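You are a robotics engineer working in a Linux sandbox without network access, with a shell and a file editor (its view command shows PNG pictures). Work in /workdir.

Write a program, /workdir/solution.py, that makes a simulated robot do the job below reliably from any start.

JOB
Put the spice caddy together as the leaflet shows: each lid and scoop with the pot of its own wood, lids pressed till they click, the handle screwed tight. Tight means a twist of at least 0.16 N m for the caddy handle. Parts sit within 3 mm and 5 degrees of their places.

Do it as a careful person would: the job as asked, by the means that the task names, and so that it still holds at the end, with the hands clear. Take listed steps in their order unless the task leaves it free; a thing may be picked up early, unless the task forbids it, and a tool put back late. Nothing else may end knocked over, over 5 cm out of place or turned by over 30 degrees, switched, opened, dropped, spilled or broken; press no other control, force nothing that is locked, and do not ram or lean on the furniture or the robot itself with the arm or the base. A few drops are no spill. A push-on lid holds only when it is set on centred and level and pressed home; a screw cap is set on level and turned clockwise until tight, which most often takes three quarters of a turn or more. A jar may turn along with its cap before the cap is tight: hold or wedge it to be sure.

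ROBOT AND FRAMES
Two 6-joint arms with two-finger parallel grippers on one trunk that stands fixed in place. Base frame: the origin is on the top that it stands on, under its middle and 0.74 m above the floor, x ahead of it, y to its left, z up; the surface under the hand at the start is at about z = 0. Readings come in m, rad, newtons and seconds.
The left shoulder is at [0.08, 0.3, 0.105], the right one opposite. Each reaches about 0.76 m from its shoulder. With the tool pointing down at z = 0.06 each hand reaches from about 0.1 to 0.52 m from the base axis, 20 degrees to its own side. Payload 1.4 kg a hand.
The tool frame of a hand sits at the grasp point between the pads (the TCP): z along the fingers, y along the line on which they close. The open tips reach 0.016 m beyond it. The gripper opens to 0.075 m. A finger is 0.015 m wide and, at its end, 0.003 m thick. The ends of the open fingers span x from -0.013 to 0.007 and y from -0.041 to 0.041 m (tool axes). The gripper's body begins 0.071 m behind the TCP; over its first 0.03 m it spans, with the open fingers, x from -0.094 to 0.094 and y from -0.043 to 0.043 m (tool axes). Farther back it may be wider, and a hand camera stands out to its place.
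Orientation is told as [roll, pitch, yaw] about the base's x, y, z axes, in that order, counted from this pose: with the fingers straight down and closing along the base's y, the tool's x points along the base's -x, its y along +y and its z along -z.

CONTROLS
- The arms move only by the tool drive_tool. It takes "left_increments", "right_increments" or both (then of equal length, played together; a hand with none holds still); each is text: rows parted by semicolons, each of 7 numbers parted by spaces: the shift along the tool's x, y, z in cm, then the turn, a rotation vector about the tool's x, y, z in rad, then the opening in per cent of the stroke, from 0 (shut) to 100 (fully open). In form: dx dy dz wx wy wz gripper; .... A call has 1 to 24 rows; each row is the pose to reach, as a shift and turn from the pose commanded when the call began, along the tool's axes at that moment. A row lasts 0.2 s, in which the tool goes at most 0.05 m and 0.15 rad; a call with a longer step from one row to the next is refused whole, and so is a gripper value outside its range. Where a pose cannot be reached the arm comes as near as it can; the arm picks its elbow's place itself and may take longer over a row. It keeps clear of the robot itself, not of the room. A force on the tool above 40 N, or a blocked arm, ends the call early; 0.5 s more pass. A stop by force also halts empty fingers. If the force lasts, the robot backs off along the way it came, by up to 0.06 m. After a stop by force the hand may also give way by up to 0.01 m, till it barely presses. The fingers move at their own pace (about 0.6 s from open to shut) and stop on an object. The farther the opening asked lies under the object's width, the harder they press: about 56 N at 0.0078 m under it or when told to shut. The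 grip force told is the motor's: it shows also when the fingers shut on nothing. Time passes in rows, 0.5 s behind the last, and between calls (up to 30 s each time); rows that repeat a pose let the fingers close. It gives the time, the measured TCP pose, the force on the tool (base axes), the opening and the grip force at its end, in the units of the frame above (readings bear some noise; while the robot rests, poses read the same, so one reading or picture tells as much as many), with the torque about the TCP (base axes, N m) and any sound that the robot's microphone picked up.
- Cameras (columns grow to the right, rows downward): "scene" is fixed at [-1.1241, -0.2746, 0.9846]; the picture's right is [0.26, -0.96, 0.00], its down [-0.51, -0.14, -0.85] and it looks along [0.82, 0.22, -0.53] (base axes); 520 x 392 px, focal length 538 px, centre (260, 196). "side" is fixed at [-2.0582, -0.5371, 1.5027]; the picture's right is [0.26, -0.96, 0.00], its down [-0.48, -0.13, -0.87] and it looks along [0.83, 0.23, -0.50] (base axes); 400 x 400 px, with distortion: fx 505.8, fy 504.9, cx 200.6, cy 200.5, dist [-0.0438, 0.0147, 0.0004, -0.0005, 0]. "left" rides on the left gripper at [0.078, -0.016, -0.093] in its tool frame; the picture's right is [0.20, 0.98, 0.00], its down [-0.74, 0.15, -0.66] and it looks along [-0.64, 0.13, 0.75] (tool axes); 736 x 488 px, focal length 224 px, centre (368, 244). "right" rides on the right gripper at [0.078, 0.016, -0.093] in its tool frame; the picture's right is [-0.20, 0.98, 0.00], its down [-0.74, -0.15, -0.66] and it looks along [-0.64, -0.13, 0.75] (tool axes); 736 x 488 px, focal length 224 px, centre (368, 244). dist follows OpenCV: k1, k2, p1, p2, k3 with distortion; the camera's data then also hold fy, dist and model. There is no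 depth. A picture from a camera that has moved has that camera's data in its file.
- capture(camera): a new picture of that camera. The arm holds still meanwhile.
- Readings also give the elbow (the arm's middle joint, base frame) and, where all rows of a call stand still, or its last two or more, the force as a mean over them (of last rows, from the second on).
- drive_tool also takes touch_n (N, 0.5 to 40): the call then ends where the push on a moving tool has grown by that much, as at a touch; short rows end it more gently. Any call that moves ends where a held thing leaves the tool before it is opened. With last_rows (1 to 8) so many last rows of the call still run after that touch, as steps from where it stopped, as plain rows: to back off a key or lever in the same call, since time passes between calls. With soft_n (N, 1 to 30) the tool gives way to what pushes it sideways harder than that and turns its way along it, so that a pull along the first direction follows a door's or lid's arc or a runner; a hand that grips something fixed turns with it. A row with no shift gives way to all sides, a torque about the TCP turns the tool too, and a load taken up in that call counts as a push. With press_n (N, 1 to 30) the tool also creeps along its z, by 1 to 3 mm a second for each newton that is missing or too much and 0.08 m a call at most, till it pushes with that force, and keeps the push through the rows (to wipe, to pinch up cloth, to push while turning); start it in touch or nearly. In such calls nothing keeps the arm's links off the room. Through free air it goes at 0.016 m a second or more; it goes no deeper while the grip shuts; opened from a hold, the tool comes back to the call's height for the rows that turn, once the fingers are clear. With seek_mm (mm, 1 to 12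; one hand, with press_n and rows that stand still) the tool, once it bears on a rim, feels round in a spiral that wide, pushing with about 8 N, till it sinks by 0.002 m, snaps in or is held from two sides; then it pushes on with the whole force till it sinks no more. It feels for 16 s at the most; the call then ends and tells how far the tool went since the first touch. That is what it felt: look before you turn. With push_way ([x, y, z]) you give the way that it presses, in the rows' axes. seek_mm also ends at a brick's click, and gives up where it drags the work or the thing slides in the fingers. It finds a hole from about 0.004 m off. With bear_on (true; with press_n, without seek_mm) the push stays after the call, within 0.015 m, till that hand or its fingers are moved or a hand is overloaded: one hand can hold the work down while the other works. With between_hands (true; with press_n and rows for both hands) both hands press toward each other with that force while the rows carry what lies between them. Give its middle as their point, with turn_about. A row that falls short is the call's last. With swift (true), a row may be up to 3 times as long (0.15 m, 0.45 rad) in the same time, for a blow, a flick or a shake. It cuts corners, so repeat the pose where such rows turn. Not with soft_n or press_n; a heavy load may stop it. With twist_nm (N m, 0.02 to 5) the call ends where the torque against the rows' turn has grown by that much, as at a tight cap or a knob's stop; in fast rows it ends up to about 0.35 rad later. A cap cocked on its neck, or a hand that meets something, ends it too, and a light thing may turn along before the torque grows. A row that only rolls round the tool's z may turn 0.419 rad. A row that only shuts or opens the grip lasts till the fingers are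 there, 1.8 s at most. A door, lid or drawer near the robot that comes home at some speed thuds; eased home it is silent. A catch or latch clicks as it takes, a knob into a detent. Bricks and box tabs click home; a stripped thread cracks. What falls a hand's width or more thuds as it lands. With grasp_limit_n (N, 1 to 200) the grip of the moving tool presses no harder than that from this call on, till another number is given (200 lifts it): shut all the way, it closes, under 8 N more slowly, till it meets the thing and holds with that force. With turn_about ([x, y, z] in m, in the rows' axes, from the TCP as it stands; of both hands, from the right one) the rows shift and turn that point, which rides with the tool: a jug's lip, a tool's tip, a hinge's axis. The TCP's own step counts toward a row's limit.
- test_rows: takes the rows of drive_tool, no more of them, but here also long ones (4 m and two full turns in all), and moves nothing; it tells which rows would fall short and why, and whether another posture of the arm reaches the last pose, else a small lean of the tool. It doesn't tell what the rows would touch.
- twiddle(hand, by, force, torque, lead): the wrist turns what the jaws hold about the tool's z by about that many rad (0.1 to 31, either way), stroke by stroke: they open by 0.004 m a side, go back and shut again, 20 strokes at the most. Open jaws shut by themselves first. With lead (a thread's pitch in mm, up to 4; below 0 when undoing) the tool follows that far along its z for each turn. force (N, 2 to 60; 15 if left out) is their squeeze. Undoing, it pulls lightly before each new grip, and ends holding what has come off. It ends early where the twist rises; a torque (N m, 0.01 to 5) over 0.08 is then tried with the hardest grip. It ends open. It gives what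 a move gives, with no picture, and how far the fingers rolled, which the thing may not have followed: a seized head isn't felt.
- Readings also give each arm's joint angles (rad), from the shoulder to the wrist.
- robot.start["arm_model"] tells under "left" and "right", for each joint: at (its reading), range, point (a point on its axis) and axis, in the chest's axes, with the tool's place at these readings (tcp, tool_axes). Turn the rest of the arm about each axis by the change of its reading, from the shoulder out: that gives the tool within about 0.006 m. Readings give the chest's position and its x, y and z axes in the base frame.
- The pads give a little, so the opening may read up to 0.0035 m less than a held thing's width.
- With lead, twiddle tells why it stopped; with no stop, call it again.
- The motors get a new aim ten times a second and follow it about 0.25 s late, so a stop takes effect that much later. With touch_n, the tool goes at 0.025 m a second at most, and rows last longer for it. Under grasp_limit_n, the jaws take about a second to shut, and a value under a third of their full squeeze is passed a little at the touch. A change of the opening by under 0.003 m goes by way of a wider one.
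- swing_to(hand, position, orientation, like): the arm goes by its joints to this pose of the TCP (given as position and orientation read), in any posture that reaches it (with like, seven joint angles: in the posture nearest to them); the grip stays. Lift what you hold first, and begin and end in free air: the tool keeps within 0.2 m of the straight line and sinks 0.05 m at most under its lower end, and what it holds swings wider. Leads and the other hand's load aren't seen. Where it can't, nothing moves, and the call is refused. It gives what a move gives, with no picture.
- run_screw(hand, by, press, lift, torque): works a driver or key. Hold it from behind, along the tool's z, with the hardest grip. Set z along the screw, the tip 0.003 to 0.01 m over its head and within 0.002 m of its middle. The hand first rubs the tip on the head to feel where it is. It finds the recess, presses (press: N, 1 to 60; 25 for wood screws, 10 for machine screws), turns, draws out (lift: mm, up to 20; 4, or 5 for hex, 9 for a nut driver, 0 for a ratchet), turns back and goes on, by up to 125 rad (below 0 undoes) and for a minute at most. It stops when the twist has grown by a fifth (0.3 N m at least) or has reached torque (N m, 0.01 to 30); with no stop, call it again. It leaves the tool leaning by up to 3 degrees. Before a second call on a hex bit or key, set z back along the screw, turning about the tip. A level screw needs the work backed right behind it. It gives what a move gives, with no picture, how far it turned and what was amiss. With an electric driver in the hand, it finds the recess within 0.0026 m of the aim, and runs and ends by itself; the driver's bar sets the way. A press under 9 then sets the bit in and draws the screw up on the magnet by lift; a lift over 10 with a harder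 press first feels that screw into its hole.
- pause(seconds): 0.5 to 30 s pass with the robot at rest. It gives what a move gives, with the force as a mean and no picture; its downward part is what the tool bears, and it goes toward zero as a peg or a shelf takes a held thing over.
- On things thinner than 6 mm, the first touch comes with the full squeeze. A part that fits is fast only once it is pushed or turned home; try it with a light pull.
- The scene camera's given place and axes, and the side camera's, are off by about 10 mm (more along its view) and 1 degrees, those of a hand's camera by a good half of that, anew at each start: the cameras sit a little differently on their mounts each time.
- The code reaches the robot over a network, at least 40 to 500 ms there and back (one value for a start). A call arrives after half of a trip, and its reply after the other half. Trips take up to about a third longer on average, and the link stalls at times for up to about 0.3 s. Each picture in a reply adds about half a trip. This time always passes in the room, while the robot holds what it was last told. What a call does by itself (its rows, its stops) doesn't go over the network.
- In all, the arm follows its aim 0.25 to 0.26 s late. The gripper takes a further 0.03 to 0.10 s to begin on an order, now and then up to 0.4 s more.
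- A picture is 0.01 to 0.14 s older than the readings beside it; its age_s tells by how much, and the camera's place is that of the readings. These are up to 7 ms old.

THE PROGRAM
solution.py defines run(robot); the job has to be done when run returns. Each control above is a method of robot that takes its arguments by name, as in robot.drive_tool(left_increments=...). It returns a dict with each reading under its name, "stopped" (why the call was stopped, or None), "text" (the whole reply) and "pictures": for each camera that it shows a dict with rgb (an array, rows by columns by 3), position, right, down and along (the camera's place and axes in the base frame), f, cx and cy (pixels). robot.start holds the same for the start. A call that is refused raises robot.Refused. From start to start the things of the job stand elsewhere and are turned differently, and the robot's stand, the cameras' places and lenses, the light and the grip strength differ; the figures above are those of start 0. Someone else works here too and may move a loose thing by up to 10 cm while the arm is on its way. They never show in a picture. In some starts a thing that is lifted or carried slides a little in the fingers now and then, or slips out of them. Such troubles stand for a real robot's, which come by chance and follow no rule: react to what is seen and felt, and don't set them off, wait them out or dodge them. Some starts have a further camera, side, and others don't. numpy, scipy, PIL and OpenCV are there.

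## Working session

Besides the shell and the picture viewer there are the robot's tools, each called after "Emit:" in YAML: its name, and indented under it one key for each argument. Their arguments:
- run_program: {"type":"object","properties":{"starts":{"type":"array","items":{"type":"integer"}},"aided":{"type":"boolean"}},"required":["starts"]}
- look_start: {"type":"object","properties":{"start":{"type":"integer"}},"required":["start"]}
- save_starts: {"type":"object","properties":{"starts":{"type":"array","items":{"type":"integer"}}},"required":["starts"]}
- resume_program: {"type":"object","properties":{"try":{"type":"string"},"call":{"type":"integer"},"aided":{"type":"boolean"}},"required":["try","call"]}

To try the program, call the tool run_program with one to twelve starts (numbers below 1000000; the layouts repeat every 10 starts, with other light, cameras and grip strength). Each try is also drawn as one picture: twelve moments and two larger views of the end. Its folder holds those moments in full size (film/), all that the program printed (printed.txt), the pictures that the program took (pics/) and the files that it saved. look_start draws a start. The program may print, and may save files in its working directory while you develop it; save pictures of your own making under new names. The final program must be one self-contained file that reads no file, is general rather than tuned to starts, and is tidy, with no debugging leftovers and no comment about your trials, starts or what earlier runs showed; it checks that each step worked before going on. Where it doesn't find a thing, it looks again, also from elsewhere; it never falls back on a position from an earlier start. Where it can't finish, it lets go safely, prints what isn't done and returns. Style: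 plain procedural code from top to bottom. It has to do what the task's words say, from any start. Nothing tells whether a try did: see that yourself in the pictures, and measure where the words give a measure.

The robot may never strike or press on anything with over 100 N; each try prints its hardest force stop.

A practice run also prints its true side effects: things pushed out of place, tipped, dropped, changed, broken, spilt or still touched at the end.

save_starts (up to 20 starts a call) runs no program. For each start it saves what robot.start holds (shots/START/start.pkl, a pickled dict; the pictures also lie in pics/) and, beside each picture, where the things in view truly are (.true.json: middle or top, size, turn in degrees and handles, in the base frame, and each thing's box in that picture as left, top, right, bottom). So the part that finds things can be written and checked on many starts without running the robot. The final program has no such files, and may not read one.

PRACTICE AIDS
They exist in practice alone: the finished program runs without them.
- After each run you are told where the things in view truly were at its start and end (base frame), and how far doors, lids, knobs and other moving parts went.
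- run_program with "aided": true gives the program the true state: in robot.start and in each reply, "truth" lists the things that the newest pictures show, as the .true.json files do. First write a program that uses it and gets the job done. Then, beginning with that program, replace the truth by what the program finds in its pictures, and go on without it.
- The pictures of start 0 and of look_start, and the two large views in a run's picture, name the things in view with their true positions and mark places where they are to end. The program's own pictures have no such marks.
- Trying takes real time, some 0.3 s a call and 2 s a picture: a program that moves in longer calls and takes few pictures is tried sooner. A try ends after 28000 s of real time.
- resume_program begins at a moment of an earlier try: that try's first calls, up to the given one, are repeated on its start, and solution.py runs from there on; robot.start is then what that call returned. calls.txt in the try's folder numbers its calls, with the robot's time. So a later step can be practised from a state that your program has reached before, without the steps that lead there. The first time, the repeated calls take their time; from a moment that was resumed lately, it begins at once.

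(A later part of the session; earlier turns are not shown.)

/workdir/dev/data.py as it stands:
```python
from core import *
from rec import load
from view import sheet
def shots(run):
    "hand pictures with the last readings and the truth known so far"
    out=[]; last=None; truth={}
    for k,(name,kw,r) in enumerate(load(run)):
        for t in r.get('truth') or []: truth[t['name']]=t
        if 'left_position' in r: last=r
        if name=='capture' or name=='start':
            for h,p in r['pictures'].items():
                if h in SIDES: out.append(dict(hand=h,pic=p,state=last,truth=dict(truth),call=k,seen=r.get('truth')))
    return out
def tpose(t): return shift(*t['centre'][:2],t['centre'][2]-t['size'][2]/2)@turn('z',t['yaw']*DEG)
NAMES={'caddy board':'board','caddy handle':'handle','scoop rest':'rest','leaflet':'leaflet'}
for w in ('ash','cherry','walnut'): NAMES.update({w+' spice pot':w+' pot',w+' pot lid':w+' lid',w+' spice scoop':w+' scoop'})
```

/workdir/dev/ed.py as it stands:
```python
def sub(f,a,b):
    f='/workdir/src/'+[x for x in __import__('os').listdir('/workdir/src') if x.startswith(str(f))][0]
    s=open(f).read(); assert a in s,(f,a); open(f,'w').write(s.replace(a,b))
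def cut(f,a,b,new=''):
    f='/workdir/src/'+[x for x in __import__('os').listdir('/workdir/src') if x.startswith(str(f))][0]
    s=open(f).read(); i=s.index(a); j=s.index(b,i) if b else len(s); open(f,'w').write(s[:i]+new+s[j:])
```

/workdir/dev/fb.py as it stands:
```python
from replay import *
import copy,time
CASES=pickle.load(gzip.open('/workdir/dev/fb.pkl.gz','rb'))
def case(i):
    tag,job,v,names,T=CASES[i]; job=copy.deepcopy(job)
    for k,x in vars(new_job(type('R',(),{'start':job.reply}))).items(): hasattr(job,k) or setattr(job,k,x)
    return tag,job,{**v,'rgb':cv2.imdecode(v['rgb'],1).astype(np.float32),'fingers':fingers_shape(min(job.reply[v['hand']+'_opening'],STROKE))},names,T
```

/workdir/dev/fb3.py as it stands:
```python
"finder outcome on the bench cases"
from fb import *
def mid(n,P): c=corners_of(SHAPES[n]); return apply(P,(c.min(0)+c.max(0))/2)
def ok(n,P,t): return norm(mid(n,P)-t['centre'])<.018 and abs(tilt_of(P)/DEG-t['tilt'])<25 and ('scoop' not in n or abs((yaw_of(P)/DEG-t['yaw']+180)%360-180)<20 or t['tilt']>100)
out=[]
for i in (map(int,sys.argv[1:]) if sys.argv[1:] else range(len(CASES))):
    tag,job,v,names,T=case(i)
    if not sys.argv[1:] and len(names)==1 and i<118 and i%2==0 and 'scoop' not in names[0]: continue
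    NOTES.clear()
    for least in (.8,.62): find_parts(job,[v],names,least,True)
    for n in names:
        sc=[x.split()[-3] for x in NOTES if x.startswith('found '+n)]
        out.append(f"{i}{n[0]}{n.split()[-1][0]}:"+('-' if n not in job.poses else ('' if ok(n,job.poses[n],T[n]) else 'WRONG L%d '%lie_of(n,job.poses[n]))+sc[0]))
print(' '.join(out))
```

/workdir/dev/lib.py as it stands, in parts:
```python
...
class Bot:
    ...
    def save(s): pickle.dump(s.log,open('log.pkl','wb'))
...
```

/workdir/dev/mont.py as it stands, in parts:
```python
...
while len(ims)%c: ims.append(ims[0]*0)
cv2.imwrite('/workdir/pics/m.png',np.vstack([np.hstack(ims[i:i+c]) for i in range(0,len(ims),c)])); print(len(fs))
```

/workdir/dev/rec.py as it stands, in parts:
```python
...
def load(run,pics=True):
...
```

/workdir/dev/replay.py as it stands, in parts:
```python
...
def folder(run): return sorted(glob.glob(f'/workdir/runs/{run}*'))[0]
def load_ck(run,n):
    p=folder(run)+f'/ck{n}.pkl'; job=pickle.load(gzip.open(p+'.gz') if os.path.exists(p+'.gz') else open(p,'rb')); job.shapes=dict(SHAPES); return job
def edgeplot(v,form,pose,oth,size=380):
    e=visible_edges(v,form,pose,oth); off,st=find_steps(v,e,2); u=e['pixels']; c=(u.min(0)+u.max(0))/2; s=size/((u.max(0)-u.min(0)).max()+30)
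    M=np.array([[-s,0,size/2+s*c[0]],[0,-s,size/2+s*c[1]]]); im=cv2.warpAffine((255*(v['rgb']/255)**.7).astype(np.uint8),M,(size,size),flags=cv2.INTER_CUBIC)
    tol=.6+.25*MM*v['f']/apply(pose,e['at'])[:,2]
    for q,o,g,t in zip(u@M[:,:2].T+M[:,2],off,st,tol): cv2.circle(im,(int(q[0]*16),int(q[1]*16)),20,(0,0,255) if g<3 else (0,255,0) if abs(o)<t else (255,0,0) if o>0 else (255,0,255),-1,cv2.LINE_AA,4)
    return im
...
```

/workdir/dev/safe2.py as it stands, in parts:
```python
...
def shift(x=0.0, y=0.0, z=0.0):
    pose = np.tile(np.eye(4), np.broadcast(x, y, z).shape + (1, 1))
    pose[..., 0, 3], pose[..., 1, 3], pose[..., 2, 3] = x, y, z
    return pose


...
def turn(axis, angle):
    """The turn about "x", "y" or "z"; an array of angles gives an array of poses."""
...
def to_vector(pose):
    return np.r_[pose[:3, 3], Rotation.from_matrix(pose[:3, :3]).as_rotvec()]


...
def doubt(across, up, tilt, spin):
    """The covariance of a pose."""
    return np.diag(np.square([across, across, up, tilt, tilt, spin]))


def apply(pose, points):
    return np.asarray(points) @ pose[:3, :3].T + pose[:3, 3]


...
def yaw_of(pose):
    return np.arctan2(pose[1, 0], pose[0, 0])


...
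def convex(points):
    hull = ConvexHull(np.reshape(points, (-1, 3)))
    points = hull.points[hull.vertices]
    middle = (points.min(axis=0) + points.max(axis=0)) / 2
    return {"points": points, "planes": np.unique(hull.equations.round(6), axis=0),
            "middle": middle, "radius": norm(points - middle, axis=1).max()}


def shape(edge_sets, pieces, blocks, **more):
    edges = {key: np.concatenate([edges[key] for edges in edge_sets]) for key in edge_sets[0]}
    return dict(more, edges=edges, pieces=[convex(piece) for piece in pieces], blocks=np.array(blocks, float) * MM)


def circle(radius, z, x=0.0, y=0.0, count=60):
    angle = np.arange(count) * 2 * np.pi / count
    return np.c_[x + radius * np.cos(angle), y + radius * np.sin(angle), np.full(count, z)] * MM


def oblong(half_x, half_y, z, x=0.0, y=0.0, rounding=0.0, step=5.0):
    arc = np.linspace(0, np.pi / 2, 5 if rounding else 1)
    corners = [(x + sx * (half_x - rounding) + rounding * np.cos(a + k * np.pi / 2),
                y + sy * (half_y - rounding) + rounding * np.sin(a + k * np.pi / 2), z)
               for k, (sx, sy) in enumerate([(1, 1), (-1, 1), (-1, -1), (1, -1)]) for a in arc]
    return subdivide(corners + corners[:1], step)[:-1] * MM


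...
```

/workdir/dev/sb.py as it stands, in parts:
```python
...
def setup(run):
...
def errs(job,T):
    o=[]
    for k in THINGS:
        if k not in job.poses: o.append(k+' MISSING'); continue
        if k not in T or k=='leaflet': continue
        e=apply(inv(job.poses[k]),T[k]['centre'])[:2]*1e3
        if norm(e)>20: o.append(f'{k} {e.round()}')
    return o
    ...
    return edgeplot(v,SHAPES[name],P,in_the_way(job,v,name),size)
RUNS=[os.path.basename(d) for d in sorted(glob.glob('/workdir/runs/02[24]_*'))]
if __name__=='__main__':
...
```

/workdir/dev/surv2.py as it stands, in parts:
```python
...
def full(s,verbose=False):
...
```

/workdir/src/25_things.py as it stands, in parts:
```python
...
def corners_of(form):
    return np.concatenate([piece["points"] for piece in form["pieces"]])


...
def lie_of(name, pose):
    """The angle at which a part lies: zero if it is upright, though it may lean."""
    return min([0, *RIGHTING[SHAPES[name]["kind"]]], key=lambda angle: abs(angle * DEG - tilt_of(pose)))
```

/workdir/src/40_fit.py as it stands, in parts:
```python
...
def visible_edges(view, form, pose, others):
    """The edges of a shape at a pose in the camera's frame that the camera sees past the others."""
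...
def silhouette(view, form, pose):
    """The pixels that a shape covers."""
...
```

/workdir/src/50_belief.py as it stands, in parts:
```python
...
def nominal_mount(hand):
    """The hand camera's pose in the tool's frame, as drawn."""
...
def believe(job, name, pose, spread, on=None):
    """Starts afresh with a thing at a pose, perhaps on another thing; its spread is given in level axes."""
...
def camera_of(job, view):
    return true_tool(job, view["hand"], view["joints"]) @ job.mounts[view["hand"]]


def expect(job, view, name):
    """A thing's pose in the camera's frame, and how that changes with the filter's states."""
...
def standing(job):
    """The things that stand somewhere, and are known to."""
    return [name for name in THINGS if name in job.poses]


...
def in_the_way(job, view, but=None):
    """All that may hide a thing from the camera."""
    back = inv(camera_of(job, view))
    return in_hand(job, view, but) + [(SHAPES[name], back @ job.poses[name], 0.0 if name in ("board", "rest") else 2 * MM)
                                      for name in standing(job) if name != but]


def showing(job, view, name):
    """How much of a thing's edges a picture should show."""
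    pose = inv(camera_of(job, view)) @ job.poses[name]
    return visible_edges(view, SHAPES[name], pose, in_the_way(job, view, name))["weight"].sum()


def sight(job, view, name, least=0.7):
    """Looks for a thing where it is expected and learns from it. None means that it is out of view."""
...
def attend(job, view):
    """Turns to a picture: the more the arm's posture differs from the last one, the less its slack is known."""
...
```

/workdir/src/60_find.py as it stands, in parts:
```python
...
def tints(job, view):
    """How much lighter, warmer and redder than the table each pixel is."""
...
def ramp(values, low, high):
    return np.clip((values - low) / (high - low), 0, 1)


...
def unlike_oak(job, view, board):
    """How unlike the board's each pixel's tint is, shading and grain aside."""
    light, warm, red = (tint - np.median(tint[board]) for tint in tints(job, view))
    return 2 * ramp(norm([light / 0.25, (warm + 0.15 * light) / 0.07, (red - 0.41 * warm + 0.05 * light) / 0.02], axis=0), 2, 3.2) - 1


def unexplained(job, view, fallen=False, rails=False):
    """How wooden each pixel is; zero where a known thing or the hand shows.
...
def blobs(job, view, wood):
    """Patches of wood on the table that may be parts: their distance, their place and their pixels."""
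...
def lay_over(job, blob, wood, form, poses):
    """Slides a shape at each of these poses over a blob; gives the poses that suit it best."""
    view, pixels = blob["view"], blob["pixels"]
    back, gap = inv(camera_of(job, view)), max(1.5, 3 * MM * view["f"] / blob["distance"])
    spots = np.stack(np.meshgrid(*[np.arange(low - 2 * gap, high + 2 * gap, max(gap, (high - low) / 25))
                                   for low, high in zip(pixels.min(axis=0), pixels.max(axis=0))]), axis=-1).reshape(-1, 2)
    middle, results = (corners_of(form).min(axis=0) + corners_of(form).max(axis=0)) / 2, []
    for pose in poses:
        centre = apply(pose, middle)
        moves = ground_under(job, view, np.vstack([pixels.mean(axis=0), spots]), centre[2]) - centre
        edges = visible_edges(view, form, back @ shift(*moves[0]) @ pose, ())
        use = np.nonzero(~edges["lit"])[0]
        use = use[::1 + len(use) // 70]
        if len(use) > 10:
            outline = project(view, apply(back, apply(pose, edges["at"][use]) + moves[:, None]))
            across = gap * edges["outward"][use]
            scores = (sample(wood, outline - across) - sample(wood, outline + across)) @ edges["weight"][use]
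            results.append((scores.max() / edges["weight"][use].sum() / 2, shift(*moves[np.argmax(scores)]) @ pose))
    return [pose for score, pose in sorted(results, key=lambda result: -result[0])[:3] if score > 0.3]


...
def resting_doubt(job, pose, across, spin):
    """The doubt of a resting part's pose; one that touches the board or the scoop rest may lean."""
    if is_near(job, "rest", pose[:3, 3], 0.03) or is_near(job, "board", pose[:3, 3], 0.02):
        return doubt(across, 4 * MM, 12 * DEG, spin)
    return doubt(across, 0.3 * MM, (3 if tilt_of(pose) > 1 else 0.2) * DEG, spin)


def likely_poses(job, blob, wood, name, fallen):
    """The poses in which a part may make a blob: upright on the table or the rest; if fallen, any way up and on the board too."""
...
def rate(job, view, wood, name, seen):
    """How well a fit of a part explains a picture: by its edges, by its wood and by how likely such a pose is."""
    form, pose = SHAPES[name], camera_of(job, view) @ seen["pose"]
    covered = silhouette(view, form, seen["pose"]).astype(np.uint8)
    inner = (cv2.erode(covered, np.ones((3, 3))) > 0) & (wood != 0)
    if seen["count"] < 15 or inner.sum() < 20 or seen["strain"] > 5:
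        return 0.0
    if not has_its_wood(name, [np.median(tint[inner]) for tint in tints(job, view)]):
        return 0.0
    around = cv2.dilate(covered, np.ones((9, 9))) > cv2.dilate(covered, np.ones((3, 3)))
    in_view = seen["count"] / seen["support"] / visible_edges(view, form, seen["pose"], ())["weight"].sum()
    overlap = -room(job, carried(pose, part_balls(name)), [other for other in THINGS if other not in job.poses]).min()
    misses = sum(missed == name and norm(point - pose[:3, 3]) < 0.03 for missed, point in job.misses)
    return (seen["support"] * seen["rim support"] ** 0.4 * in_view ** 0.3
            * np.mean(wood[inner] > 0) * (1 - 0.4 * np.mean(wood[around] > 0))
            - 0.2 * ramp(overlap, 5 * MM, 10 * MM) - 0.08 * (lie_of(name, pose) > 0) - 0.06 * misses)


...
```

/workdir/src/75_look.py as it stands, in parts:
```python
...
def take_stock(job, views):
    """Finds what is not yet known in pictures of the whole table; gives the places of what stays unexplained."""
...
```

```bash
cd /workdir/dev; export OMP_NUM_THREADS=1 OPENBLAS_NUM_THREADS=1; cat replay.py | head -40; cat > t8.py <<'E'
from fb import *
tiles=[]
for i in map(int,sys.argv[1:]):
    tag,job,v,names,T=case(i); w=unexplained(job,v,True,True)
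    for n in names:
        t=T[n]; P=job.poses['board']@PLACES[n]
        if norm(P[:2,3]-t['centre'][:2])>.006: P=shift(*t['centre'][:2],t['centre'][2]-.007)@turn('z',t['yaw']*DEG)
        others=in_the_way(job,v); believe(job,n,P,resting_doubt(job,P,.01,12*DEG)); guess,sl=expect(job,v,n)
        seen=fit(v,SHAPES[n],guess,sl@job.doubt@sl.T+SHAPE_DOUBT,others,(6,4,3,3,2,2)); del job.poses[n]
        if not seen['count']: print(i,n,'hidden'); continue
        print(i,n,'%.2f s%.2f r%.2f n%d'%(rate(job,v,w,n,seen),seen['support'],seen['rim support'],seen['count']),(to_vector(inv(guess)@seen['pose'])/[MM,MM,MM,DEG,DEG,DEG]).round())
        a=edgeplot(v,SHAPES[n],seen['pose'],others,200); b=edgeplot(dict(v,rgb=np.dstack([127+120*w]*3).astype(np.float32)),SHAPES[n],seen['pose'],others,200); tiles.append(np.vstack([a,b]))
tiles+=[tiles[0]*0]*(-len(tiles)%7)
from PIL import Image; Image.fromarray(np.vstack([np.hstack(tiles[k:k+7]) for k in range(0,len(tiles),7)]).astype(np.uint8)).save('/workdir/pics/m.png')
E
python t8.py 1 5 119 10 11 29 30 103
```

```text
"offline: job state of a run at a call, and its picture"
from data import *
import pickle,gzip,os,sys
def folder(run): return sorted(glob.glob(f'/workdir/runs/{run}*'))[0]
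def load_ck(run,n):
    p=folder(run)+f'/ck{n}.pkl'; job=pickle.load(gzip.open(p+'.gz') if os.path.exists(p+'.gz') else open(p,'rb')); job.shapes=dict(SHAPES); return job
def edgeplot(v,form,pose,oth,size=380):
    e=visible_edges(v,form,pose,oth); off,st=find_steps(v,e,2); u=e['pixels']; c=(u.min(0)+u.max(0))/2; s=size/((u.max(0)-u.min(0)).max()+30)
    M=np.array([[-s,0,size/2+s*c[0]],[0,-s,size/2+s*c[1]]]); im=cv2.warpAffine((255*(v['rgb']/255)**.7).astype(np.uint8),M,(size,size),flags=cv2.INTER_CUBIC)
    tol=.6+.25*MM*v['f']/apply(pose,e['at'])[:,2]
    for q,o,g,t in zip(u@M[:,:2].T+M[:,2],off,st,tol): cv2.circle(im,(int(q[0]*16),int(q[1]*16)),20,(0,0,255) if g<3 else (0,255,0) if abs(o)<t else (255,0,0) if o>0 else (255,0,255),-1,cv2.LINE_AA,4)
    return im
def view_at(run,n):
    "job and view just after the capture that is call n"
    job=load_ck(run,n); n0=int(open(folder(run)+'/n0.txt').read()); L=load(run,False); p=L[n-n0][2]['pictures']; h=list(p)[0]
    return job,make_view(job,h,{**p[h],'rgb':cv2.imdecode(p[h]['rgb'],1)})
def pic_view(job,run,tag,opening=STROKE):
    "a view from the pictures of a run without a log"
    import json; f=folder(run)+'/pics/'+tag; h=tag.split('_')[1]; p=json.load(open(f+'.json')); p=p.get('camera',p) if isinstance(p.get('camera'),dict) else p
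    job.reply={**job.reply,h+'_opening':opening}
    return make_view(job,h,{**p,'rgb':cv2.imread(f+'.png')[...,::-1]})
1 ash scoop 0.60 s0.84 r0.83 n95 [-1.  1. -1. -2.  0.  1.]
1 cherry scoop 0.72 s0.89 r0.89 n106 [-2.  0. -2.  0.  1.  1.]
1 walnut scoop 0.50 s0.75 r0.94 n72 [ 1.  0. -0. -3. -4. -0.]
5 ash scoop 0.46 s0.83 r1.00 n23 [-1. -1. -0. -0.  1.  0.]
5 cherry scoop 0.52 s0.71 r0.87 n46 [-1.  0. -2.  7.  1.  2.]
5 walnut scoop 0.48 s0.75 r0.93 n86 [ 1. -0. -1.  2.  0. -0.]
119 ash scoop 0.65 s0.85 r0.80 n33 [-1. -0. -1.  0.  0.  1.]
119 cherry scoop 0.56 s0.73 r0.94 n34 [ 3.  1. -3. -4.  1. -1.]
119 walnut scoop 0.23 s0.45 r0.50 n39 [ -1.  -4.  -2. -19.   0.  -5.]
10 walnut scoop 0.65 s0.84 r0.94 n86 [  1.  -3.   1. -12.   3.  -0.]
11 walnut scoop 0.70 s0.85 r1.00 n106 [ 1. -2.  0. -5.  4.  0.]
29 walnut scoop 0.22 s0.42 r0.37 n38 [-2. -0. -5.  6. -1.  3.]
30 cherry scoop 0.23 s0.46 r0.33 n58 [ 6.  1.  8. -5. -8.  1.]
103 cherry scoop 0.22 s0.44 r0.39 n48 [ 2.  3.  1. -7. -5.  4.]
```

View /workdir/pics/m.png

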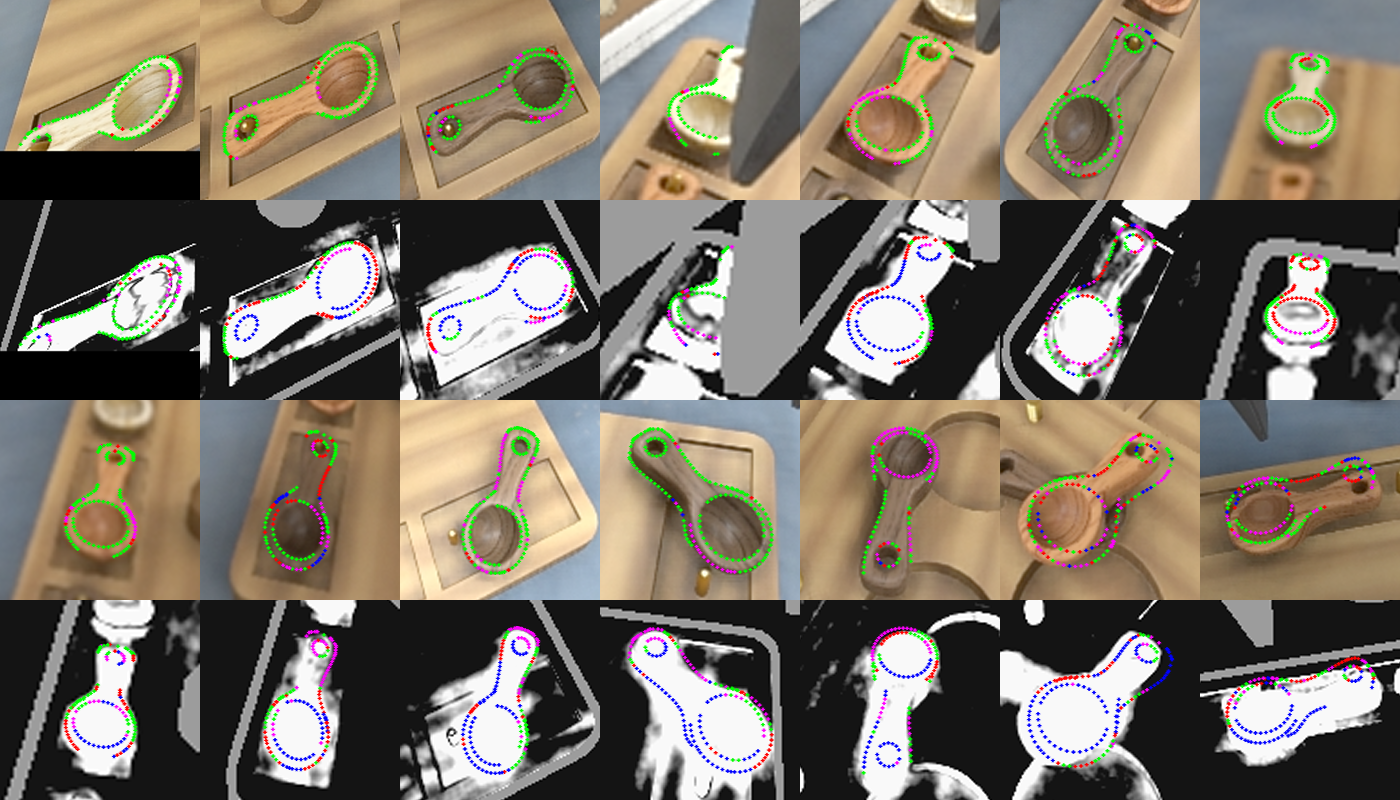

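```bash
cd /workdir/dev; export OMP_NUM_THREADS=1 OPENBLAS_NUM_THREADS=1; cat > t9.py <<'E'
from fb import *
SL={'pieces':[convex([oblong(33,14,z,x,SLOT_Y) for z in (19,20)]) for r,x in WOODS.values()]}
SO={'pieces':[convex([circle(r-8,z,x,SOCKET_Y) for z in (12,13)]) for r,x in WOODS.values()]}
for i in (1,4,5,10,11,28,29,30,102,103,104,105,118,119,121):
    tag,job,v,names,T=case(i); back=inv(camera_of(job,v)); B=back@job.poses['board']; known=np.zeros(v['rgb'].shape[:2],bool); sc={}
    for f,p,_ in in_the_way(job,v):
        if f['kind']!='board': known|=silhouette(v,f,p)
    for n in names:
        t=T[n]; m=silhouette(v,SHAPES[n],back@shift(*t['centre'][:2],t['centre'][2]-.007)@turn('z',t['yaw']*DEG)); sc[n]=(cv2.erode(m.astype(np.uint8),np.ones((5,5)))>0)&~known; known|=m
    known=cv2.dilate(known.astype(np.uint8),np.ones((9,9)))>0
    top=silhouette(v,SHAPES['board'],B)&~known; med=lambda m:np.array([np.median(t[m]) for t in tints(job,v)]) if m.sum()>20 else np.full(3,np.nan)
    o=med(top); print(i,'top',o.round(2),'slot',(med(silhouette(v,SL,B)&~known)-o).round(2),'sock',(med(silhouette(v,SO,B)&~known)-o).round(2),*[f'{n[0]}{(med(m)-o).round(2)}' for n,m in sc.items()])
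E
python t9.py
```

```text
1 top [0.17 0.97 0.41] slot [-0.22 -0.07  0.  ] sock [nan nan nan] a[ 0.27 -0.3  -0.13] c[-0.22  0.25  0.18] w[-0.57 -0.14  0.01]
4 top [0.07 0.95 0.4 ] slot [-0.31 -0.06 -0.  ] sock [nan nan nan] a[ 0.18 -0.24 -0.12] c[-0.32  0.26  0.19] w[-0.57 -0.08  0.03]
5 top [0.15 0.81 0.37] slot [-0.34 -0.    0.  ] sock [nan nan nan] a[ 0.14 -0.15 -0.1 ] c[-0.43  0.39  0.23] w[-0.76  0.    0.04]
10 top [0.16 0.9  0.38] slot [ 0.05 -0.04 -0.01] sock [-0.19  0.05  0.04] w[-0.61 -0.11  0.02]
11 top [0.03 0.86 0.38] slot [-0.14 -0.08 -0.01] sock [-0.03  0.04  0.01] w[-0.76 -0.07  0.02]
28 top [-0.01  0.99  0.42] slot [ 0.02  0.02 -0.  ] sock [-0.12  0.02  0.02] w[-0.51 -0.11  0.02]
29 top [0.02 0.94 0.41] slot [-0.02  0.03  0.01] sock [-0.08 -0.05  0.01] w[-0.6  -0.08  0.02]
30 top [0.03 0.99 0.42] slot [ 0.    0.01 -0.  ] sock [-0.11  0.01  0.02] c[-0.32  0.23  0.17]
102 top [0.02 1.02 0.44] slot [-0.05  0.02  0.01] sock [-0.09 -0.02  0.01] c[-0.2   0.15  0.11]
103 top [-0.05  1.01  0.44] slot [-0.11  0.04  0.02] sock [-0.01 -0.12 -0.01] c[-0.46  0.21  0.16]
104 top [-0.    1.05  0.45] slot [0.04 0.06 0.03] sock [-0.12  0.    0.01] a[ 0.19 -0.21 -0.11]
105 top [-0.05  1.04  0.45] slot [-0.04  0.03  0.01] sock [-0.1   0.01  0.01] a[ 0.13 -0.21 -0.11]
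118 top [0.03 0.95 0.42] slot [-0.17  0.    0.01] sock [nan nan nan] a[ 0.26 -0.25 -0.13] c[-0.1   0.27  0.16] w[nan nan nan]
119 top [-0.07  0.99  0.43] slot [-0.49 -0.05 -0.01] sock [nan nan nan] a[ 0.41 -0.3  -0.15] c[-0.06  0.21  0.16] w[-0.66 -0.1  -0.  ]
121 top [0.23 0.91 0.4 ] slot [-0.25 -0.12 -0.01] sock [nan nan nan] a[nan nan nan] c[-0.23  0.29  0.2 ] w[-0.6  -0.1   0.01]
```

```bash
cd /workdir/dev; export OMP_NUM_THREADS=1 OPENBLAS_NUM_THREADS=1; cat > t9.py <<'E'
from fb import *
def mid(n,P): c=corners_of(SHAPES[n]); return apply(P,(c.min(0)+c.max(0))/2)
tiles=[]
for i in map(int,sys.argv[1:]):
    tag,job,v,names,T=case(i); n=names[0]; t=T[n]; woods=[unexplained(job,v,True,r) for r in (False,True)]; im=np.dstack([127+120*woods[0]]*3).astype(np.uint8)
    for b in blobs(job,v,woods[0]):
        if norm(b['foot'][:2]-t['centre'][:2])>.12: continue
        im[tuple(b['pixels'][:,::-1].T)]=np.random.randint(80,255,3); o=[]
        others=in_the_way(job,v)
        for P in likely_poses(job,b,woods[0],n,True):
            if norm(mid(n,P)-t['centre'])>.02 or lie_of(n,P): continue
            believe(job,n,P,resting_doubt(job,P,.01,12*DEG)); guess,sl=expect(job,v,n)
            seen=fit(v,SHAPES[n],guess,sl@job.doubt@sl.T+SHAPE_DOUBT,others,(6,4,3,3,2,2)); del job.poses[n]
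            o.append('%s y%d: %.2f'%(((mid(n,P)-t['centre'])*1e3).round(),(yaw_of(P)/DEG-t['yaw']+180)%360-180,rate(job,v,woods[1],n,seen)))
        print(i,np.ptp(b['pixels'],axis=0),o)
    tiles.append(np.vstack([cv2.resize(v['rgb'].astype(np.uint8),None,fx=.45,fy=.45),cv2.resize(im,None,fx=.45,fy=.45)]))
from PIL import Image; Image.fromarray(np.hstack(tiles)).save('/workdir/pics/m.png')
E
python t9.py 10 11 29 103
```

```text
10 [12  7] []
10 [57 86] ['[11. -1.  0.] y147: 0.23', '[7. 6. 0.] y132: 0.20', '[ 6. 12.  0.] y-33: 0.26', '[-7.  8. -2.] y131: 0.13']
10 [11 10] []
10 [13 12] []
10 [84 44] []
10 [25 14] []
11 [ 9 69] []
11 [23 20] []
11 [ 75 103] ['[8. 9. 0.] y-18: 0.27', '[-2.  1.  0.] y-168: 0.24', '[16. -7.  0.] y-3: 0.26', '[-7.  8. -2.] y131: 0.19']
11 [61 39] []
11 [ 4 22] []
29 [ 83 168] ['[-13.   7.  -1.] y4: 0.21', '[-3. -0. -1.] y-11: 0.47']
29 [15 20] []
29 [57 47] []
29 [10 14] []
103 [113  78] []
103 [29  7] []
103 [21 20] []
103 [89 54] ['[-5. 15.  0.] y-5: 0.17', '[-6.  7.  0.] y145: 0.20', '[-7.  1.  0.] y160: 0.25']
```

View /workdir/pics/m.png

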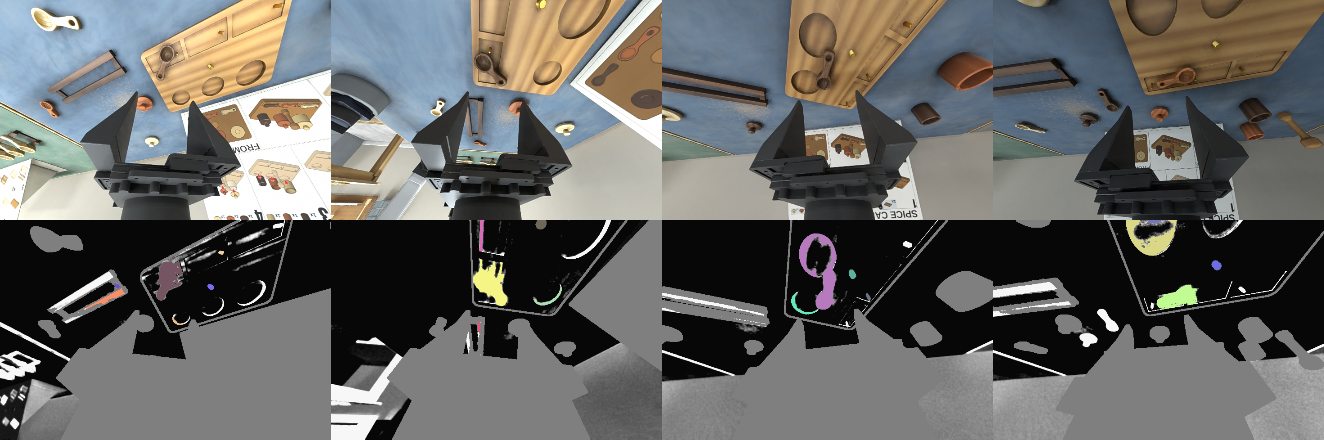

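```bash
cd /workdir/dev; export OMP_NUM_THREADS=1 OPENBLAS_NUM_THREADS=1; cat > e.py <<'E'
from ed import *
sub(60,'''    return 2 * ramp(norm([light / 0.25, (warm + 0.15 * light) / 0.07, (red - 0.41 * warm + 0.05 * light) / 0.02], axis=0), 2, 3.2) - 1
''','''    difference = norm([light / 0.25, (warm + 0.15 * light) / 0.07, (red - 0.41 * warm + 0.05 * light) / 0.02], axis=0)
    return np.interp(difference, [2, 3.2, 7], [-1, 1, 6])
''')
sub(60,'(high - low) / 25','(high - low) / 35')
E
python e.py; python t9.py 10 11 29 103 30 31; python fb3.py 1 2 4 5 9 10 11 28 29 30 31 102 103 104 105 119 121
```

```text
10 [12  7] []
10 [57 86] ['[-2.  1.  0.] y-3: 0.64', '[-2.  1.  0.] y-168: 0.23', '[4. 8. 0.] y177: 0.19', '[-7.  8. -2.] y131: 0.13']
10 [11 10] []
10 [13 12] []
10 [84 44] []
10 [25 14] []
11 [ 9 69] []
11 [23 20] []
11 [ 75 103] ['[0. 4. 0.] y-3: 0.70', '[5. 7. 0.] y-18: 0.30', '[ 5. 10.  0.] y12: 0.25', '[-7.  8. -2.] y131: 0.19']
11 [61 39] []
11 [ 4 22] []
29 [ 83 168] ['[-5. -0. -1.] y-11: 0.48']
29 [15 20] []
29 [57 47] []
29 [10 14] []
103 [113  78] []
103 [29  7] []
103 [21 20] []
103 [89 54] ['[-14.  -2.   0.] y-5: 0.72', '[-8. -2.  0.] y10: 0.47', '[-7.  3.  0.] y160: 0.24']
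30 [ 92 156] ['[-11.   7. -15.] y2: 0.71']
30 [10 33] []
30 [47 50] []
30 [ 7 13] []
30 [ 9 15] []
31 [191 160] ['[ -5.  12. -15.] y-13: 0.33', '[  5.   8. -15.] y-178: 0.09']
31 [13 18] []
1as:- 1cs:0.72 1ws:- 2as:- 2cs:0.64 2ws:- 4as:0.75 4cs:0.73 4ws:0.73 5as:- 5cs:- 5ws:- 9as:0.7 9cs:0.68 9ws:- 10ws:0.64 11ws:0.7 28ws:0.74 29ws:- 30cs:0.77 31cs:- 102cs:0.73 103cs:0.72 104as:0.78 105as:0.79 119as:0.65 119cs:- 119ws:- 121as:- 121cs:0.69 121ws:-
```

```bash
cd /workdir/dev; export OMP_NUM_THREADS=1 OPENBLAS_NUM_THREADS=1; cat > e.py <<'E'
from ed import *
sub(60,'''    return (seen["support"] * seen["rim''','''    at_home = "board" in job.poses and norm((job.poses["board"] @ PLACES[name] - pose)[:3, 3]) < 5 * MM
    return (seen["support"] * seen["rim''')
sub(60,''' - 0.06 * misses)''',''' - 0.06 * misses + 0.15 * at_home)''')
E
python e.py; sed -i "s/02\[24\]_\*/02[248]_*/" sb.py; python plan0.py 20 21 22 23 24 25 26 27 28 29; timeout 500 python sb.py
```

```text
20 hhan:L68(4.0)@34,44L10(0.2) apot:L57b(3.2)@34,48L0(0.0) cpot:L30(0.8) wpot:L10(0.1) alid:R30(0.0) clid:L0(0.1) wlid:R0(0.0)@34,-3L10(0.1) asco:L0b(0.0) csco:R10(0.1)@14,12L-10b(0.0) wsco:L10b(3.3) 16
21 hhan:L10(0.4) apot:L0(0.0) cpot:L0b(0.0) wpot:L10(0.1) alid:L38(0.8) clid:L10(0.1) wlid:R30(0.1) asco:L30b(0.0) csco:R0(0.0)@18,4L-10b(0.0) wsco:L0(0.0)@6,48L0b(0.1) 14
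22 hhan:L10(0.2) apot:L10(0.1) cpot:L0b(0.0) wpot:L0(0.1) alid:R10(0.0) clid:R20(0.1) wlid:R10(0.0) asco:R-20b(0.7)@18,-11L10b(0.0) csco:R0(0.0)@18,-7L-10(0.0) wsco:R38b(0.1) 13
23 hhan:L38(1.3) apot:L38(1.7) cpot:L52(2.4)@38,40L10(0.1) wpot:L20(0.1) alid:L-20(0.1) clid:L20(0.0) wlid:L30(0.0) asco:L10(0.1)@26,36L-20(0.1) csco:R0(0.1)@30,0L0b(0.0) wsco:L10b(0.0) 14
24 hhan:L10(0.2) apot:L0(0.1) cpot:L20(0.3)@26,44L0b(0.0) wpot:L10(0.0) alid:L30(0.1) clid:L10(0.1) wlid:L10(0.1) asco:R0(0.1)@14,4L-10(0.1) csco:L-10b(0.1) wsco:R30(0.1) 7
25 hhan:L20(0.5) apot:L0(0.0) cpot:L0b(0.0) wpot:L20(0.4) alid:L10(0.0) clid:L20(0.1) wlid:L20(0.1) asco:R0b(0.1)@14,-7L10b(0.0) csco:L-10b(0.0) wsco:L20b(0.0) 7
26 hhan:L10(0.2) apot:L0(0.0) cpot:L0(0.1) wpot:L0(0.0) alid:R0(0.0)@34,-3L10(0.0) clid:L30(0.0) wlid:L38(0.1) asco:R20b(0.4) csco:R-10(0.1) wsco:L0b(0.0) 4
27 hhan:L10(0.8) apot:L20(0.3) cpot:L0b(0.1) wpot:L0(0.0) alid:L38(0.8) clid:L10(0.0) wlid:L10(0.1) asco:R10b(0.2)@14,12L0b(0.0) csco:L-20(0.1) wsco:R20b(0.0) 8
28 hhan:L30(0.8) apot:L38(1.4) cpot:L10b(0.0) wpot:L20(0.3) alid:L20(0.0) clid:L10(0.0) wlid:L10(0.0) asco:L10b(0.0) csco:R0b(0.0)@18,8L-10b(0.1) wsco:L10b(0.1) 8
29 hhan:L20(0.4) apot:L0(0.0) cpot:L20b(0.3) wpot:L0(0.0) alid:L0(0.0) clid:L0(0.1) wlid:L20(0.0) asco:R0(0.0)@34,0L0b(0.1) csco:R0b(0.0)@14,-7L-10b(0.1) wsco:L0b(0.0) 12
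50 [] [] 37
53 ['cherry pot MISSING', 'walnut lid MISSING', 'cherry scoop MISSING'] ['weeded cherry pot', 'weeded walnut lid', 'weeded cherry scoop'] 45
55 [] [] 33
56 [] [] 37
57 [] [] 49
58 [] [] 38
59 [] [] 25
70 ['cherry scoop MISSING'] ['weeded cherry scoop'] 47
71 [] [] 25
72 ['ash lid [17. 12.]', 'walnut scoop [-9. 19.]'] [] 22
73 [] [] 37
74 [] [] 23
75 [] [] 33
Still running in the background as job /tmp/bash_jobs.1000/3cf8def2ba67 (pid 8168).
```

```bash
cd /workdir/dev; export OMP_NUM_THREADS=1 OPENBLAS_NUM_THREADS=1; sleep 45; cat > t9.py <<'E'
from sb import *
for run in [r for r in RUNS if r[-2:] in sys.argv[1:]]:
    job,views,T=setup(run); NOTES.clear(); take_stock(job,views)
    print(run,errs(job,T)); print('; '.join(x for x in NOTES if x.startswith(('found','weeded'))))
    for n in [x[7:] for x in NOTES if x.startswith('weeded')]: print(n,T[n]['centre'],[x.split(n)[1].split()[:3] for x in NOTES if x.startswith('   see '+n)])
    print('was:','; '.join(x.split(' ',1)[1] for x in open(folder(run)+'/notes.txt').read().split('STEP')[0].splitlines() if ' found' in x or 'weeded' in x))
E
python t9.py 53 70 72
```

```text
022_start53 ['cherry pot MISSING', 'walnut lid MISSING', 'cherry scoop MISSING']
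found walnut lid 0.9 0.22 0; found ash lid 1.0 0.27 0; found cherry lid 0.99 0.28 0; found walnut scoop 0.92 0.3 0; found walnut pot 0.91 0.31 0; found cherry scoop 0.86 0.33 0; found handle 0.94 0.48 0; found ash scoop 0.62 0.3 0; found ash pot 0.71 0.41 0; found cherry pot 0.61 0.64 0; weeded cherry pot; weeded walnut lid; weeded cherry scoop
cherry pot [0.728, 0.218, 0.025] [['0.65', '28', '1.6'], ['0.68', '35', '1.5'], ['0.65', '23', '1.1'], ['0.65', '35', '5.9'], ['0.61', '17', '2.7'], ['0.62', '31', '2.1']]
walnut lid [0.256, -0.188, 0.016] [['0.9', '56', '1.7'], ['0.38', '12', '0.2'], ['0.23', '13', '1.7'], ['0.2', '12', '1.9'], ['0.46', '19', '4.1']]
cherry scoop [0.344, -0.03, 0.007] [['0.85', '104', '0.7'], ['0.16', '8', '1.0'], ['0.15', '7', '1.2'], ['0.27', '14', '0.5'], ['0.68', '37', '3.2'], ['0.18', '11', '2.7'], ['0.44', '22', '1.2']]
was: found walnut lid 0.9 0.22; found ash lid 1.0 0.27; found cherry lid 0.95 0.28; found walnut scoop 0.93 0.3; found walnut pot 0.9 0.31; found cherry scoop 0.88 0.33; found handle 0.83 0.39; found ash pot 0.96 0.41; found cherry pot 0.84 0.8; found ash scoop 0.62 0.3
024_start70 ['cherry scoop MISSING']
found ash lid 0.84 0.24 0; found walnut lid 0.87 0.28 0; found walnut pot 0.92 0.28 0; found ash scoop 0.82 0.29 0; found cherry scoop 0.85 0.31 0; found cherry pot 0.91 0.34 0; found walnut scoop 0.91 0.44 0; found cherry lid 0.87 0.48 0; found ash pot 0.85 0.66 0; found handle 0.92 0.77 0; weeded cherry scoop
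cherry scoop [0.134, 0.094, 0.007] [['0.37', '27', '0.7'], ['0.94', '29', '0.5'], ['0.43', '31', '1.7'], ['0.24', '6', '0.2'], ['0.48', '48', '1.0']]
was: found ash lid 0.84 0.24; found walnut lid 0.87 0.28; found walnut pot 0.92 0.28; found ash scoop 0.87 0.29; found walnut scoop 0.82 0.3; found cherry scoop 0.87 0.31; found cherry pot 1.0 0.34; found cherry lid 0.87 0.48; found ash pot 0.85 0.66; found handle 0.88 0.95; weeded cherry scoop
024_start72 ['ash lid [17. 12.]', 'walnut scoop [-9. 19.]']
found cherry pot 1.0 0.21 0; found ash lid 1.0 0.22 0; found walnut lid 1.0 0.25 0; found walnut scoop 0.91 0.26 0; found ash scoop 0.92 0.27 0; found cherry scoop 0.94 0.27 0; found ash pot 0.99 0.3 0; found cherry lid 0.99 0.32 0; found handle 1.0 0.36 0; found walnut pot 0.94 0.44 0
was: found cherry pot 1.0 0.21; found ash lid 1.0 0.22; found walnut pot 0.85 0.25; found walnut lid 1.0 0.25; found walnut scoop 0.94 0.26; found ash scoop 0.92 0.27; found cherry scoop 0.97 0.27; found ash pot 0.99 0.3; found cherry lid 0.99 0.32; found handle 1.0 0.36
```

```bash
cd /workdir/dev; export OMP_NUM_THREADS=1 OPENBLAS_NUM_THREADS=1; tail -n 8 /tmp/bash_jobs.1000/3cf8def2ba67/stdout; cat > t9.py <<'E'
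from sb import *
run=[r for r in RUNS if r[-2:] in sys.argv[1:]][0]
job,views,T=setup(run); print([x for x in NOTES if 'mount' in x],[x for x in open(folder(run)+'/notes.txt') if 'mount' in x]); NOTES.clear()
real=core.weed_out; k=[0]
def w(job,views):
    k[0]+=1
    if k[0]==2: 
        print({n:(apply(inv(job.poses[n]),T[n]['centre'])[:2]*1e3).round().tolist() for n in standing(job) if n in T}); pickle.dump((job,views,T),open('/tmp/j.pkl','wb')) if setattr(job,'robot',None) is None else 0
    real(job,views); print(k,{h:(job.offsets[h]/DEG).round(1) for h in SIDES})
core.weed_out=w; take_stock(job,views)
job,views,T=pickle.load(open('/tmp/j.pkl','rb'))
for v in views:
    NOTES.clear(); attend(job,v)
    for name in sorted(standing(job), key=lambda name: -showing(job, v, name)): sight(job,v,name)
    print(v['call'],v['hand'][0],' '.join(''.join(w[0] for w in x.split('[')[0].split()[1:-3])+':'+x.split('[')[0].split()[-3] for x in NOTES))
E
python t9.py 53
```

```text
58 [] [] 38
59 [] [] 25
70 ['cherry scoop MISSING'] ['weeded cherry scoop'] 47
71 [] [] 25
72 ['ash lid [17. 12.]', 'walnut scoop [-9. 19.]'] [] 22
73 [] [] 37
74 [] [] 23
75 [] [] 33
['mount left [1.0, 1.0, 1.0] [6.3641 0.1845 2.8003]', 'mount right [1.0, 1.0, 0.99] [-5.9728 -0.8488 10.793 ]'] []
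[1] {'left': array([ 0.2,  0.2, -0.1, -1.7, -1.7, -3.9]), 'right': array([-0.2,  0.8,  0. ,  1.5, -1.5,  4.7])}
{'board': [-4.0, 11.0], 'leaflet': [-21.0, 3.0], 'rest': [11.0, -11.0], 'handle': [-7.0, 8.0], 'ash pot': [-3.0, 12.0], 'cherry pot': [-8.0, 15.0], 'walnut pot': [-2.0, 4.0], 'ash lid': [17.0, -15.0], 'cherry lid': [11.0, 1.0], 'walnut lid': [-8.0, -9.0], 'ash scoop': [-7.0, 15.0], 'cherry scoop': [-12.0, -11.0], 'walnut scoop': [9.0, 5.0]}
[2] {'left': array([ 0.7,  0.6, -0.3, -1.8, -1.9, -4.1]), 'right': array([-0.6,  0.8, -0.1,  2.3, -1.8,  3.9])}
0 r cs:0.85 wl:0.9 b:0.82 l:0.75
0 l b:0.81 wp:0.98 ap:0.94
6 l h:0.9
8 l b:0.94 l:0.71 wp:0.86 ap:0.56 cp:0.65 h:0.94
10 l b:0.89 l:0.49 ap:0.78 as:0.34 cp:0.68 cs:0.16 wl:0.38 r:1.0
12 l b:0.82 r:0.99 ws:0.97 cs:0.15 cl:0.95 l:0.84
14 l b:0.85 ws:0.94 as:0.33 l:0.71 r:1.0 wl:0.23 wp:0.73 cs:0.27 cp:0.65 h:0.96 ap:0.52
16 l wp:0.86 h:0.99 b:1.0
18 r b:0.57 l:0.64 ap:0.39 cp:0.65
20 r b:0.78 l:0.47 as:0.78 cs:0.68 ws:0.35 r:0.96 ap:0.49 cl:0.24 cp:0.61 wp:0.44 h:0.66
22 r b:0.81 r:0.92 as:0.32 cs:0.18 wl:0.2 al:1.0 l:0.38 cp:0.62 ap:0.82 cl:0.51
24 r b:0.81 ws:0.33 as:0.8 r:0.93 wp:0.4 cs:0.44 h:0.75 wl:0.46 l:0.56
```

```bash
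cd /workdir/dev; export OMP_NUM_THREADS=1 OPENBLAS_NUM_THREADS=1; cat > t9.py <<'E'
from sb import *
job,views,T=pickle.load(open('/tmp/j.pkl','rb')); tiles=[]
for v in views:
    NOTES.clear(); attend(job,v)
    for name in sorted(standing(job), key=lambda name: -showing(job, v, name)): sight(job,v,name)
    if v['call'] in (0,10,22,24) and (v['call'] or v['hand']=='right'):
        im=cv2.resize((255*(v['rgb']/255)**.7).astype(np.uint8),None,fx=2,fy=2)
        for n in standing(job):
            e=visible_edges(v,SHAPES[n],inv(camera_of(job,v))@job.poses[n],in_the_way(job,v,n))
            for q in e['pixels']: cv2.circle(im,(int(q[0]*2+.5),int(q[1]*2+.5)),1,(0,255,0),-1)
        tiles.append(im[:600,250:1250])
from PIL import Image; Image.fromarray(np.vstack([np.hstack(tiles[:2]),np.hstack(tiles[2:])])).resize((1600,960)).save('/workdir/pics/m.png')
j2=load_ck('022_start53',int([l for l in open(folder('022_start53')+'/notes.txt') if 'STEP' in l][-1].split()[0])); print({h:((j2.mounts[h]-nominal_mount(h))[:3,3]*1e3,j2.offsets[h]/DEG) for h in SIDES})
E
python t9.py 53
```

```text
{'left': (array([6.3608, 0.1918, 2.8004]), array([-0.194 ,  0.6883,  0.1762, -2.21  , -1.89  , -4.1197])), 'right': (array([-5.9694, -0.8474, 10.7769]), array([-0.8008,  0.5723, -0.8625,  3.6654, -0.7307,  2.4985]))}
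```

View /workdir/pics/m.png

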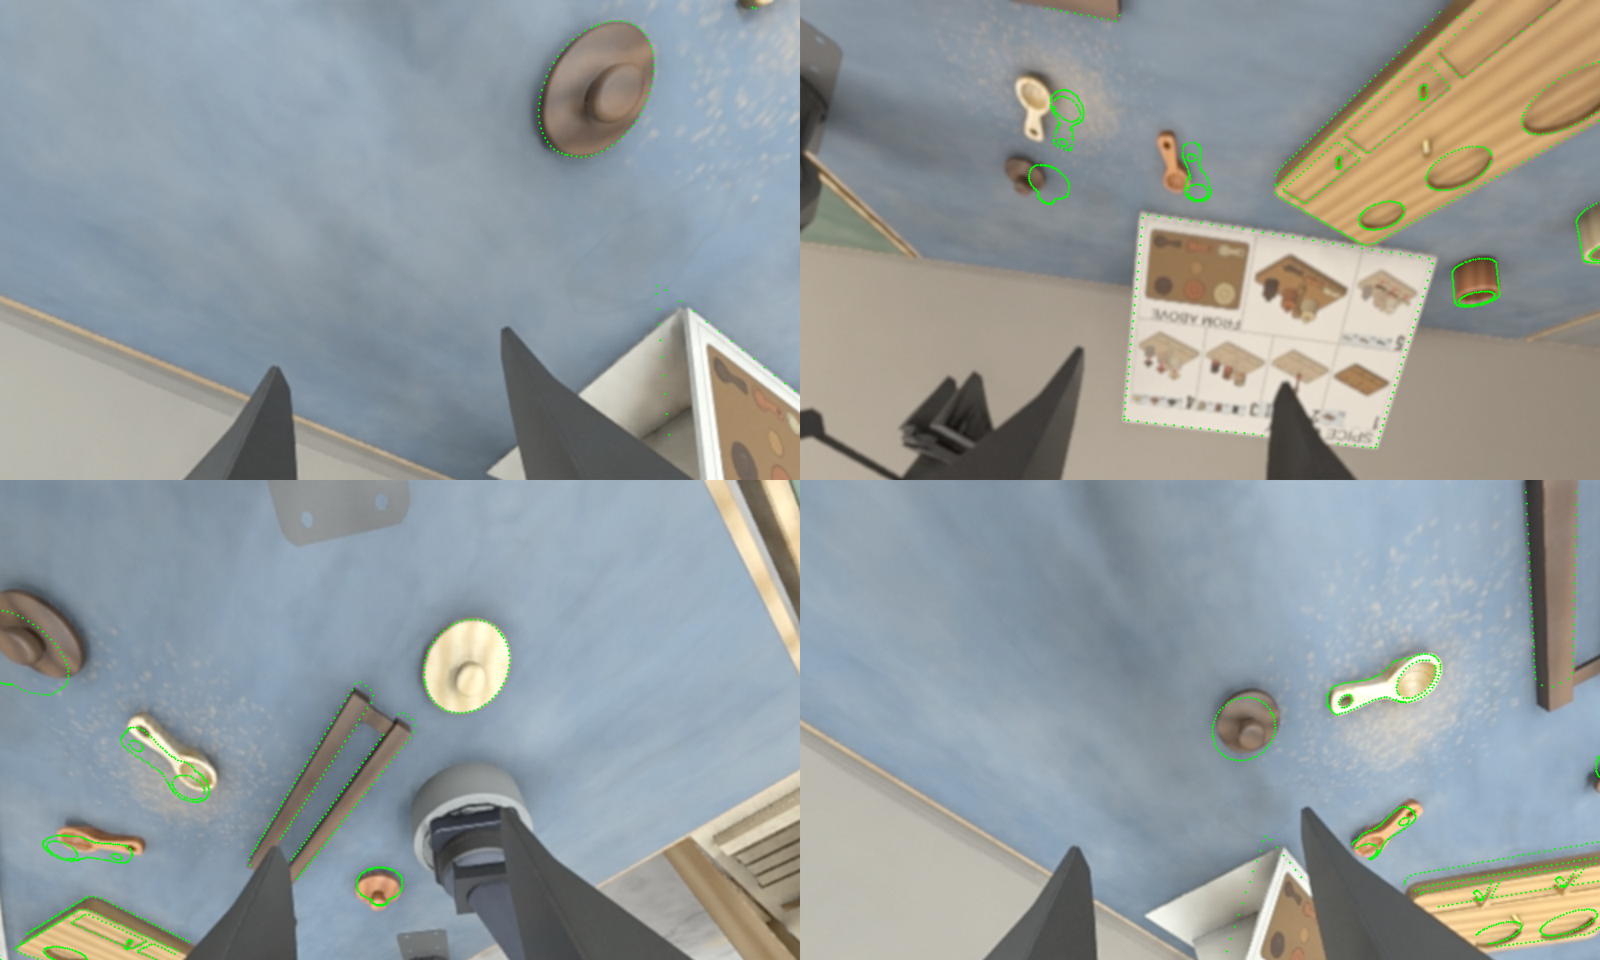

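```bash
cd /workdir/dev; export OMP_NUM_THREADS=1 OPENBLAS_NUM_THREADS=1; cat > t9.py <<'E'
from sb import *
run=[r for r in RUNS if r[-2:] in sys.argv[1:]][0]
job,views,T=setup(run); NOTES.clear(); j2=load_ck(run,int([l for l in open(folder(run)+'/notes.txt') if 'STEP' in l][-1].split()[0]))
def err(job,v):
    o=[]
    for j in (job,j2):
        s=j.poses[v['hand']+' slack']; j.poses[v['hand']+' slack']=np.eye(4); o.append(inv(j.poses['board'])@camera_of(j,v)); j.poses[v['hand']+' slack']=s
    return (apply(o[0],[0,0,.25])-apply(o[1],[0,0,.25]))*1e3
V=[v for v in views if v['call'] in(0,22) and v['hand']=='right']; real=core.learn; last=[np.zeros(6)]
def L(job,view,name,seen):
    real(job,view,name,seen); e=np.r_[err(job,V[0]),err(job,V[1])]
    if norm(e-last[0])>3: print(view['call'],view['hand'],name,round(seen['support'],2),round(seen['count']),round(seen['strain'],1),e.round())
    last[0]=e
core.learn=L; take_stock(job,views)
E
python t9.py 53
```

```text
8 left board 0.95 233 1.4 [-21. -42.   7. -65. -18.   7.]
0 right board 0.76 36 3.3 [-19.  -2.  -1. -45.   3.  -1.]
0 left board 0.81 332 1.9 [-19.   1.  -1. -41.   3.  -0.]
22 right board 0.81 161 3.9 [-14.   5.   3. -29.   8.  -1.]
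10 left leaflet 1.0 102 3.4 [-16.   9.   3. -29.   9.  -2.]
0 right leaflet 0.75 36 4.9 [-17.   8.   1. -28.   7.  -2.]
8 left leaflet 0.71 42 2.7 [-17.  10.   3. -27.   8.  -1.]
20 right rest 0.96 43 2.0 [-16.   8.   2. -25.  12.  -2.]
```

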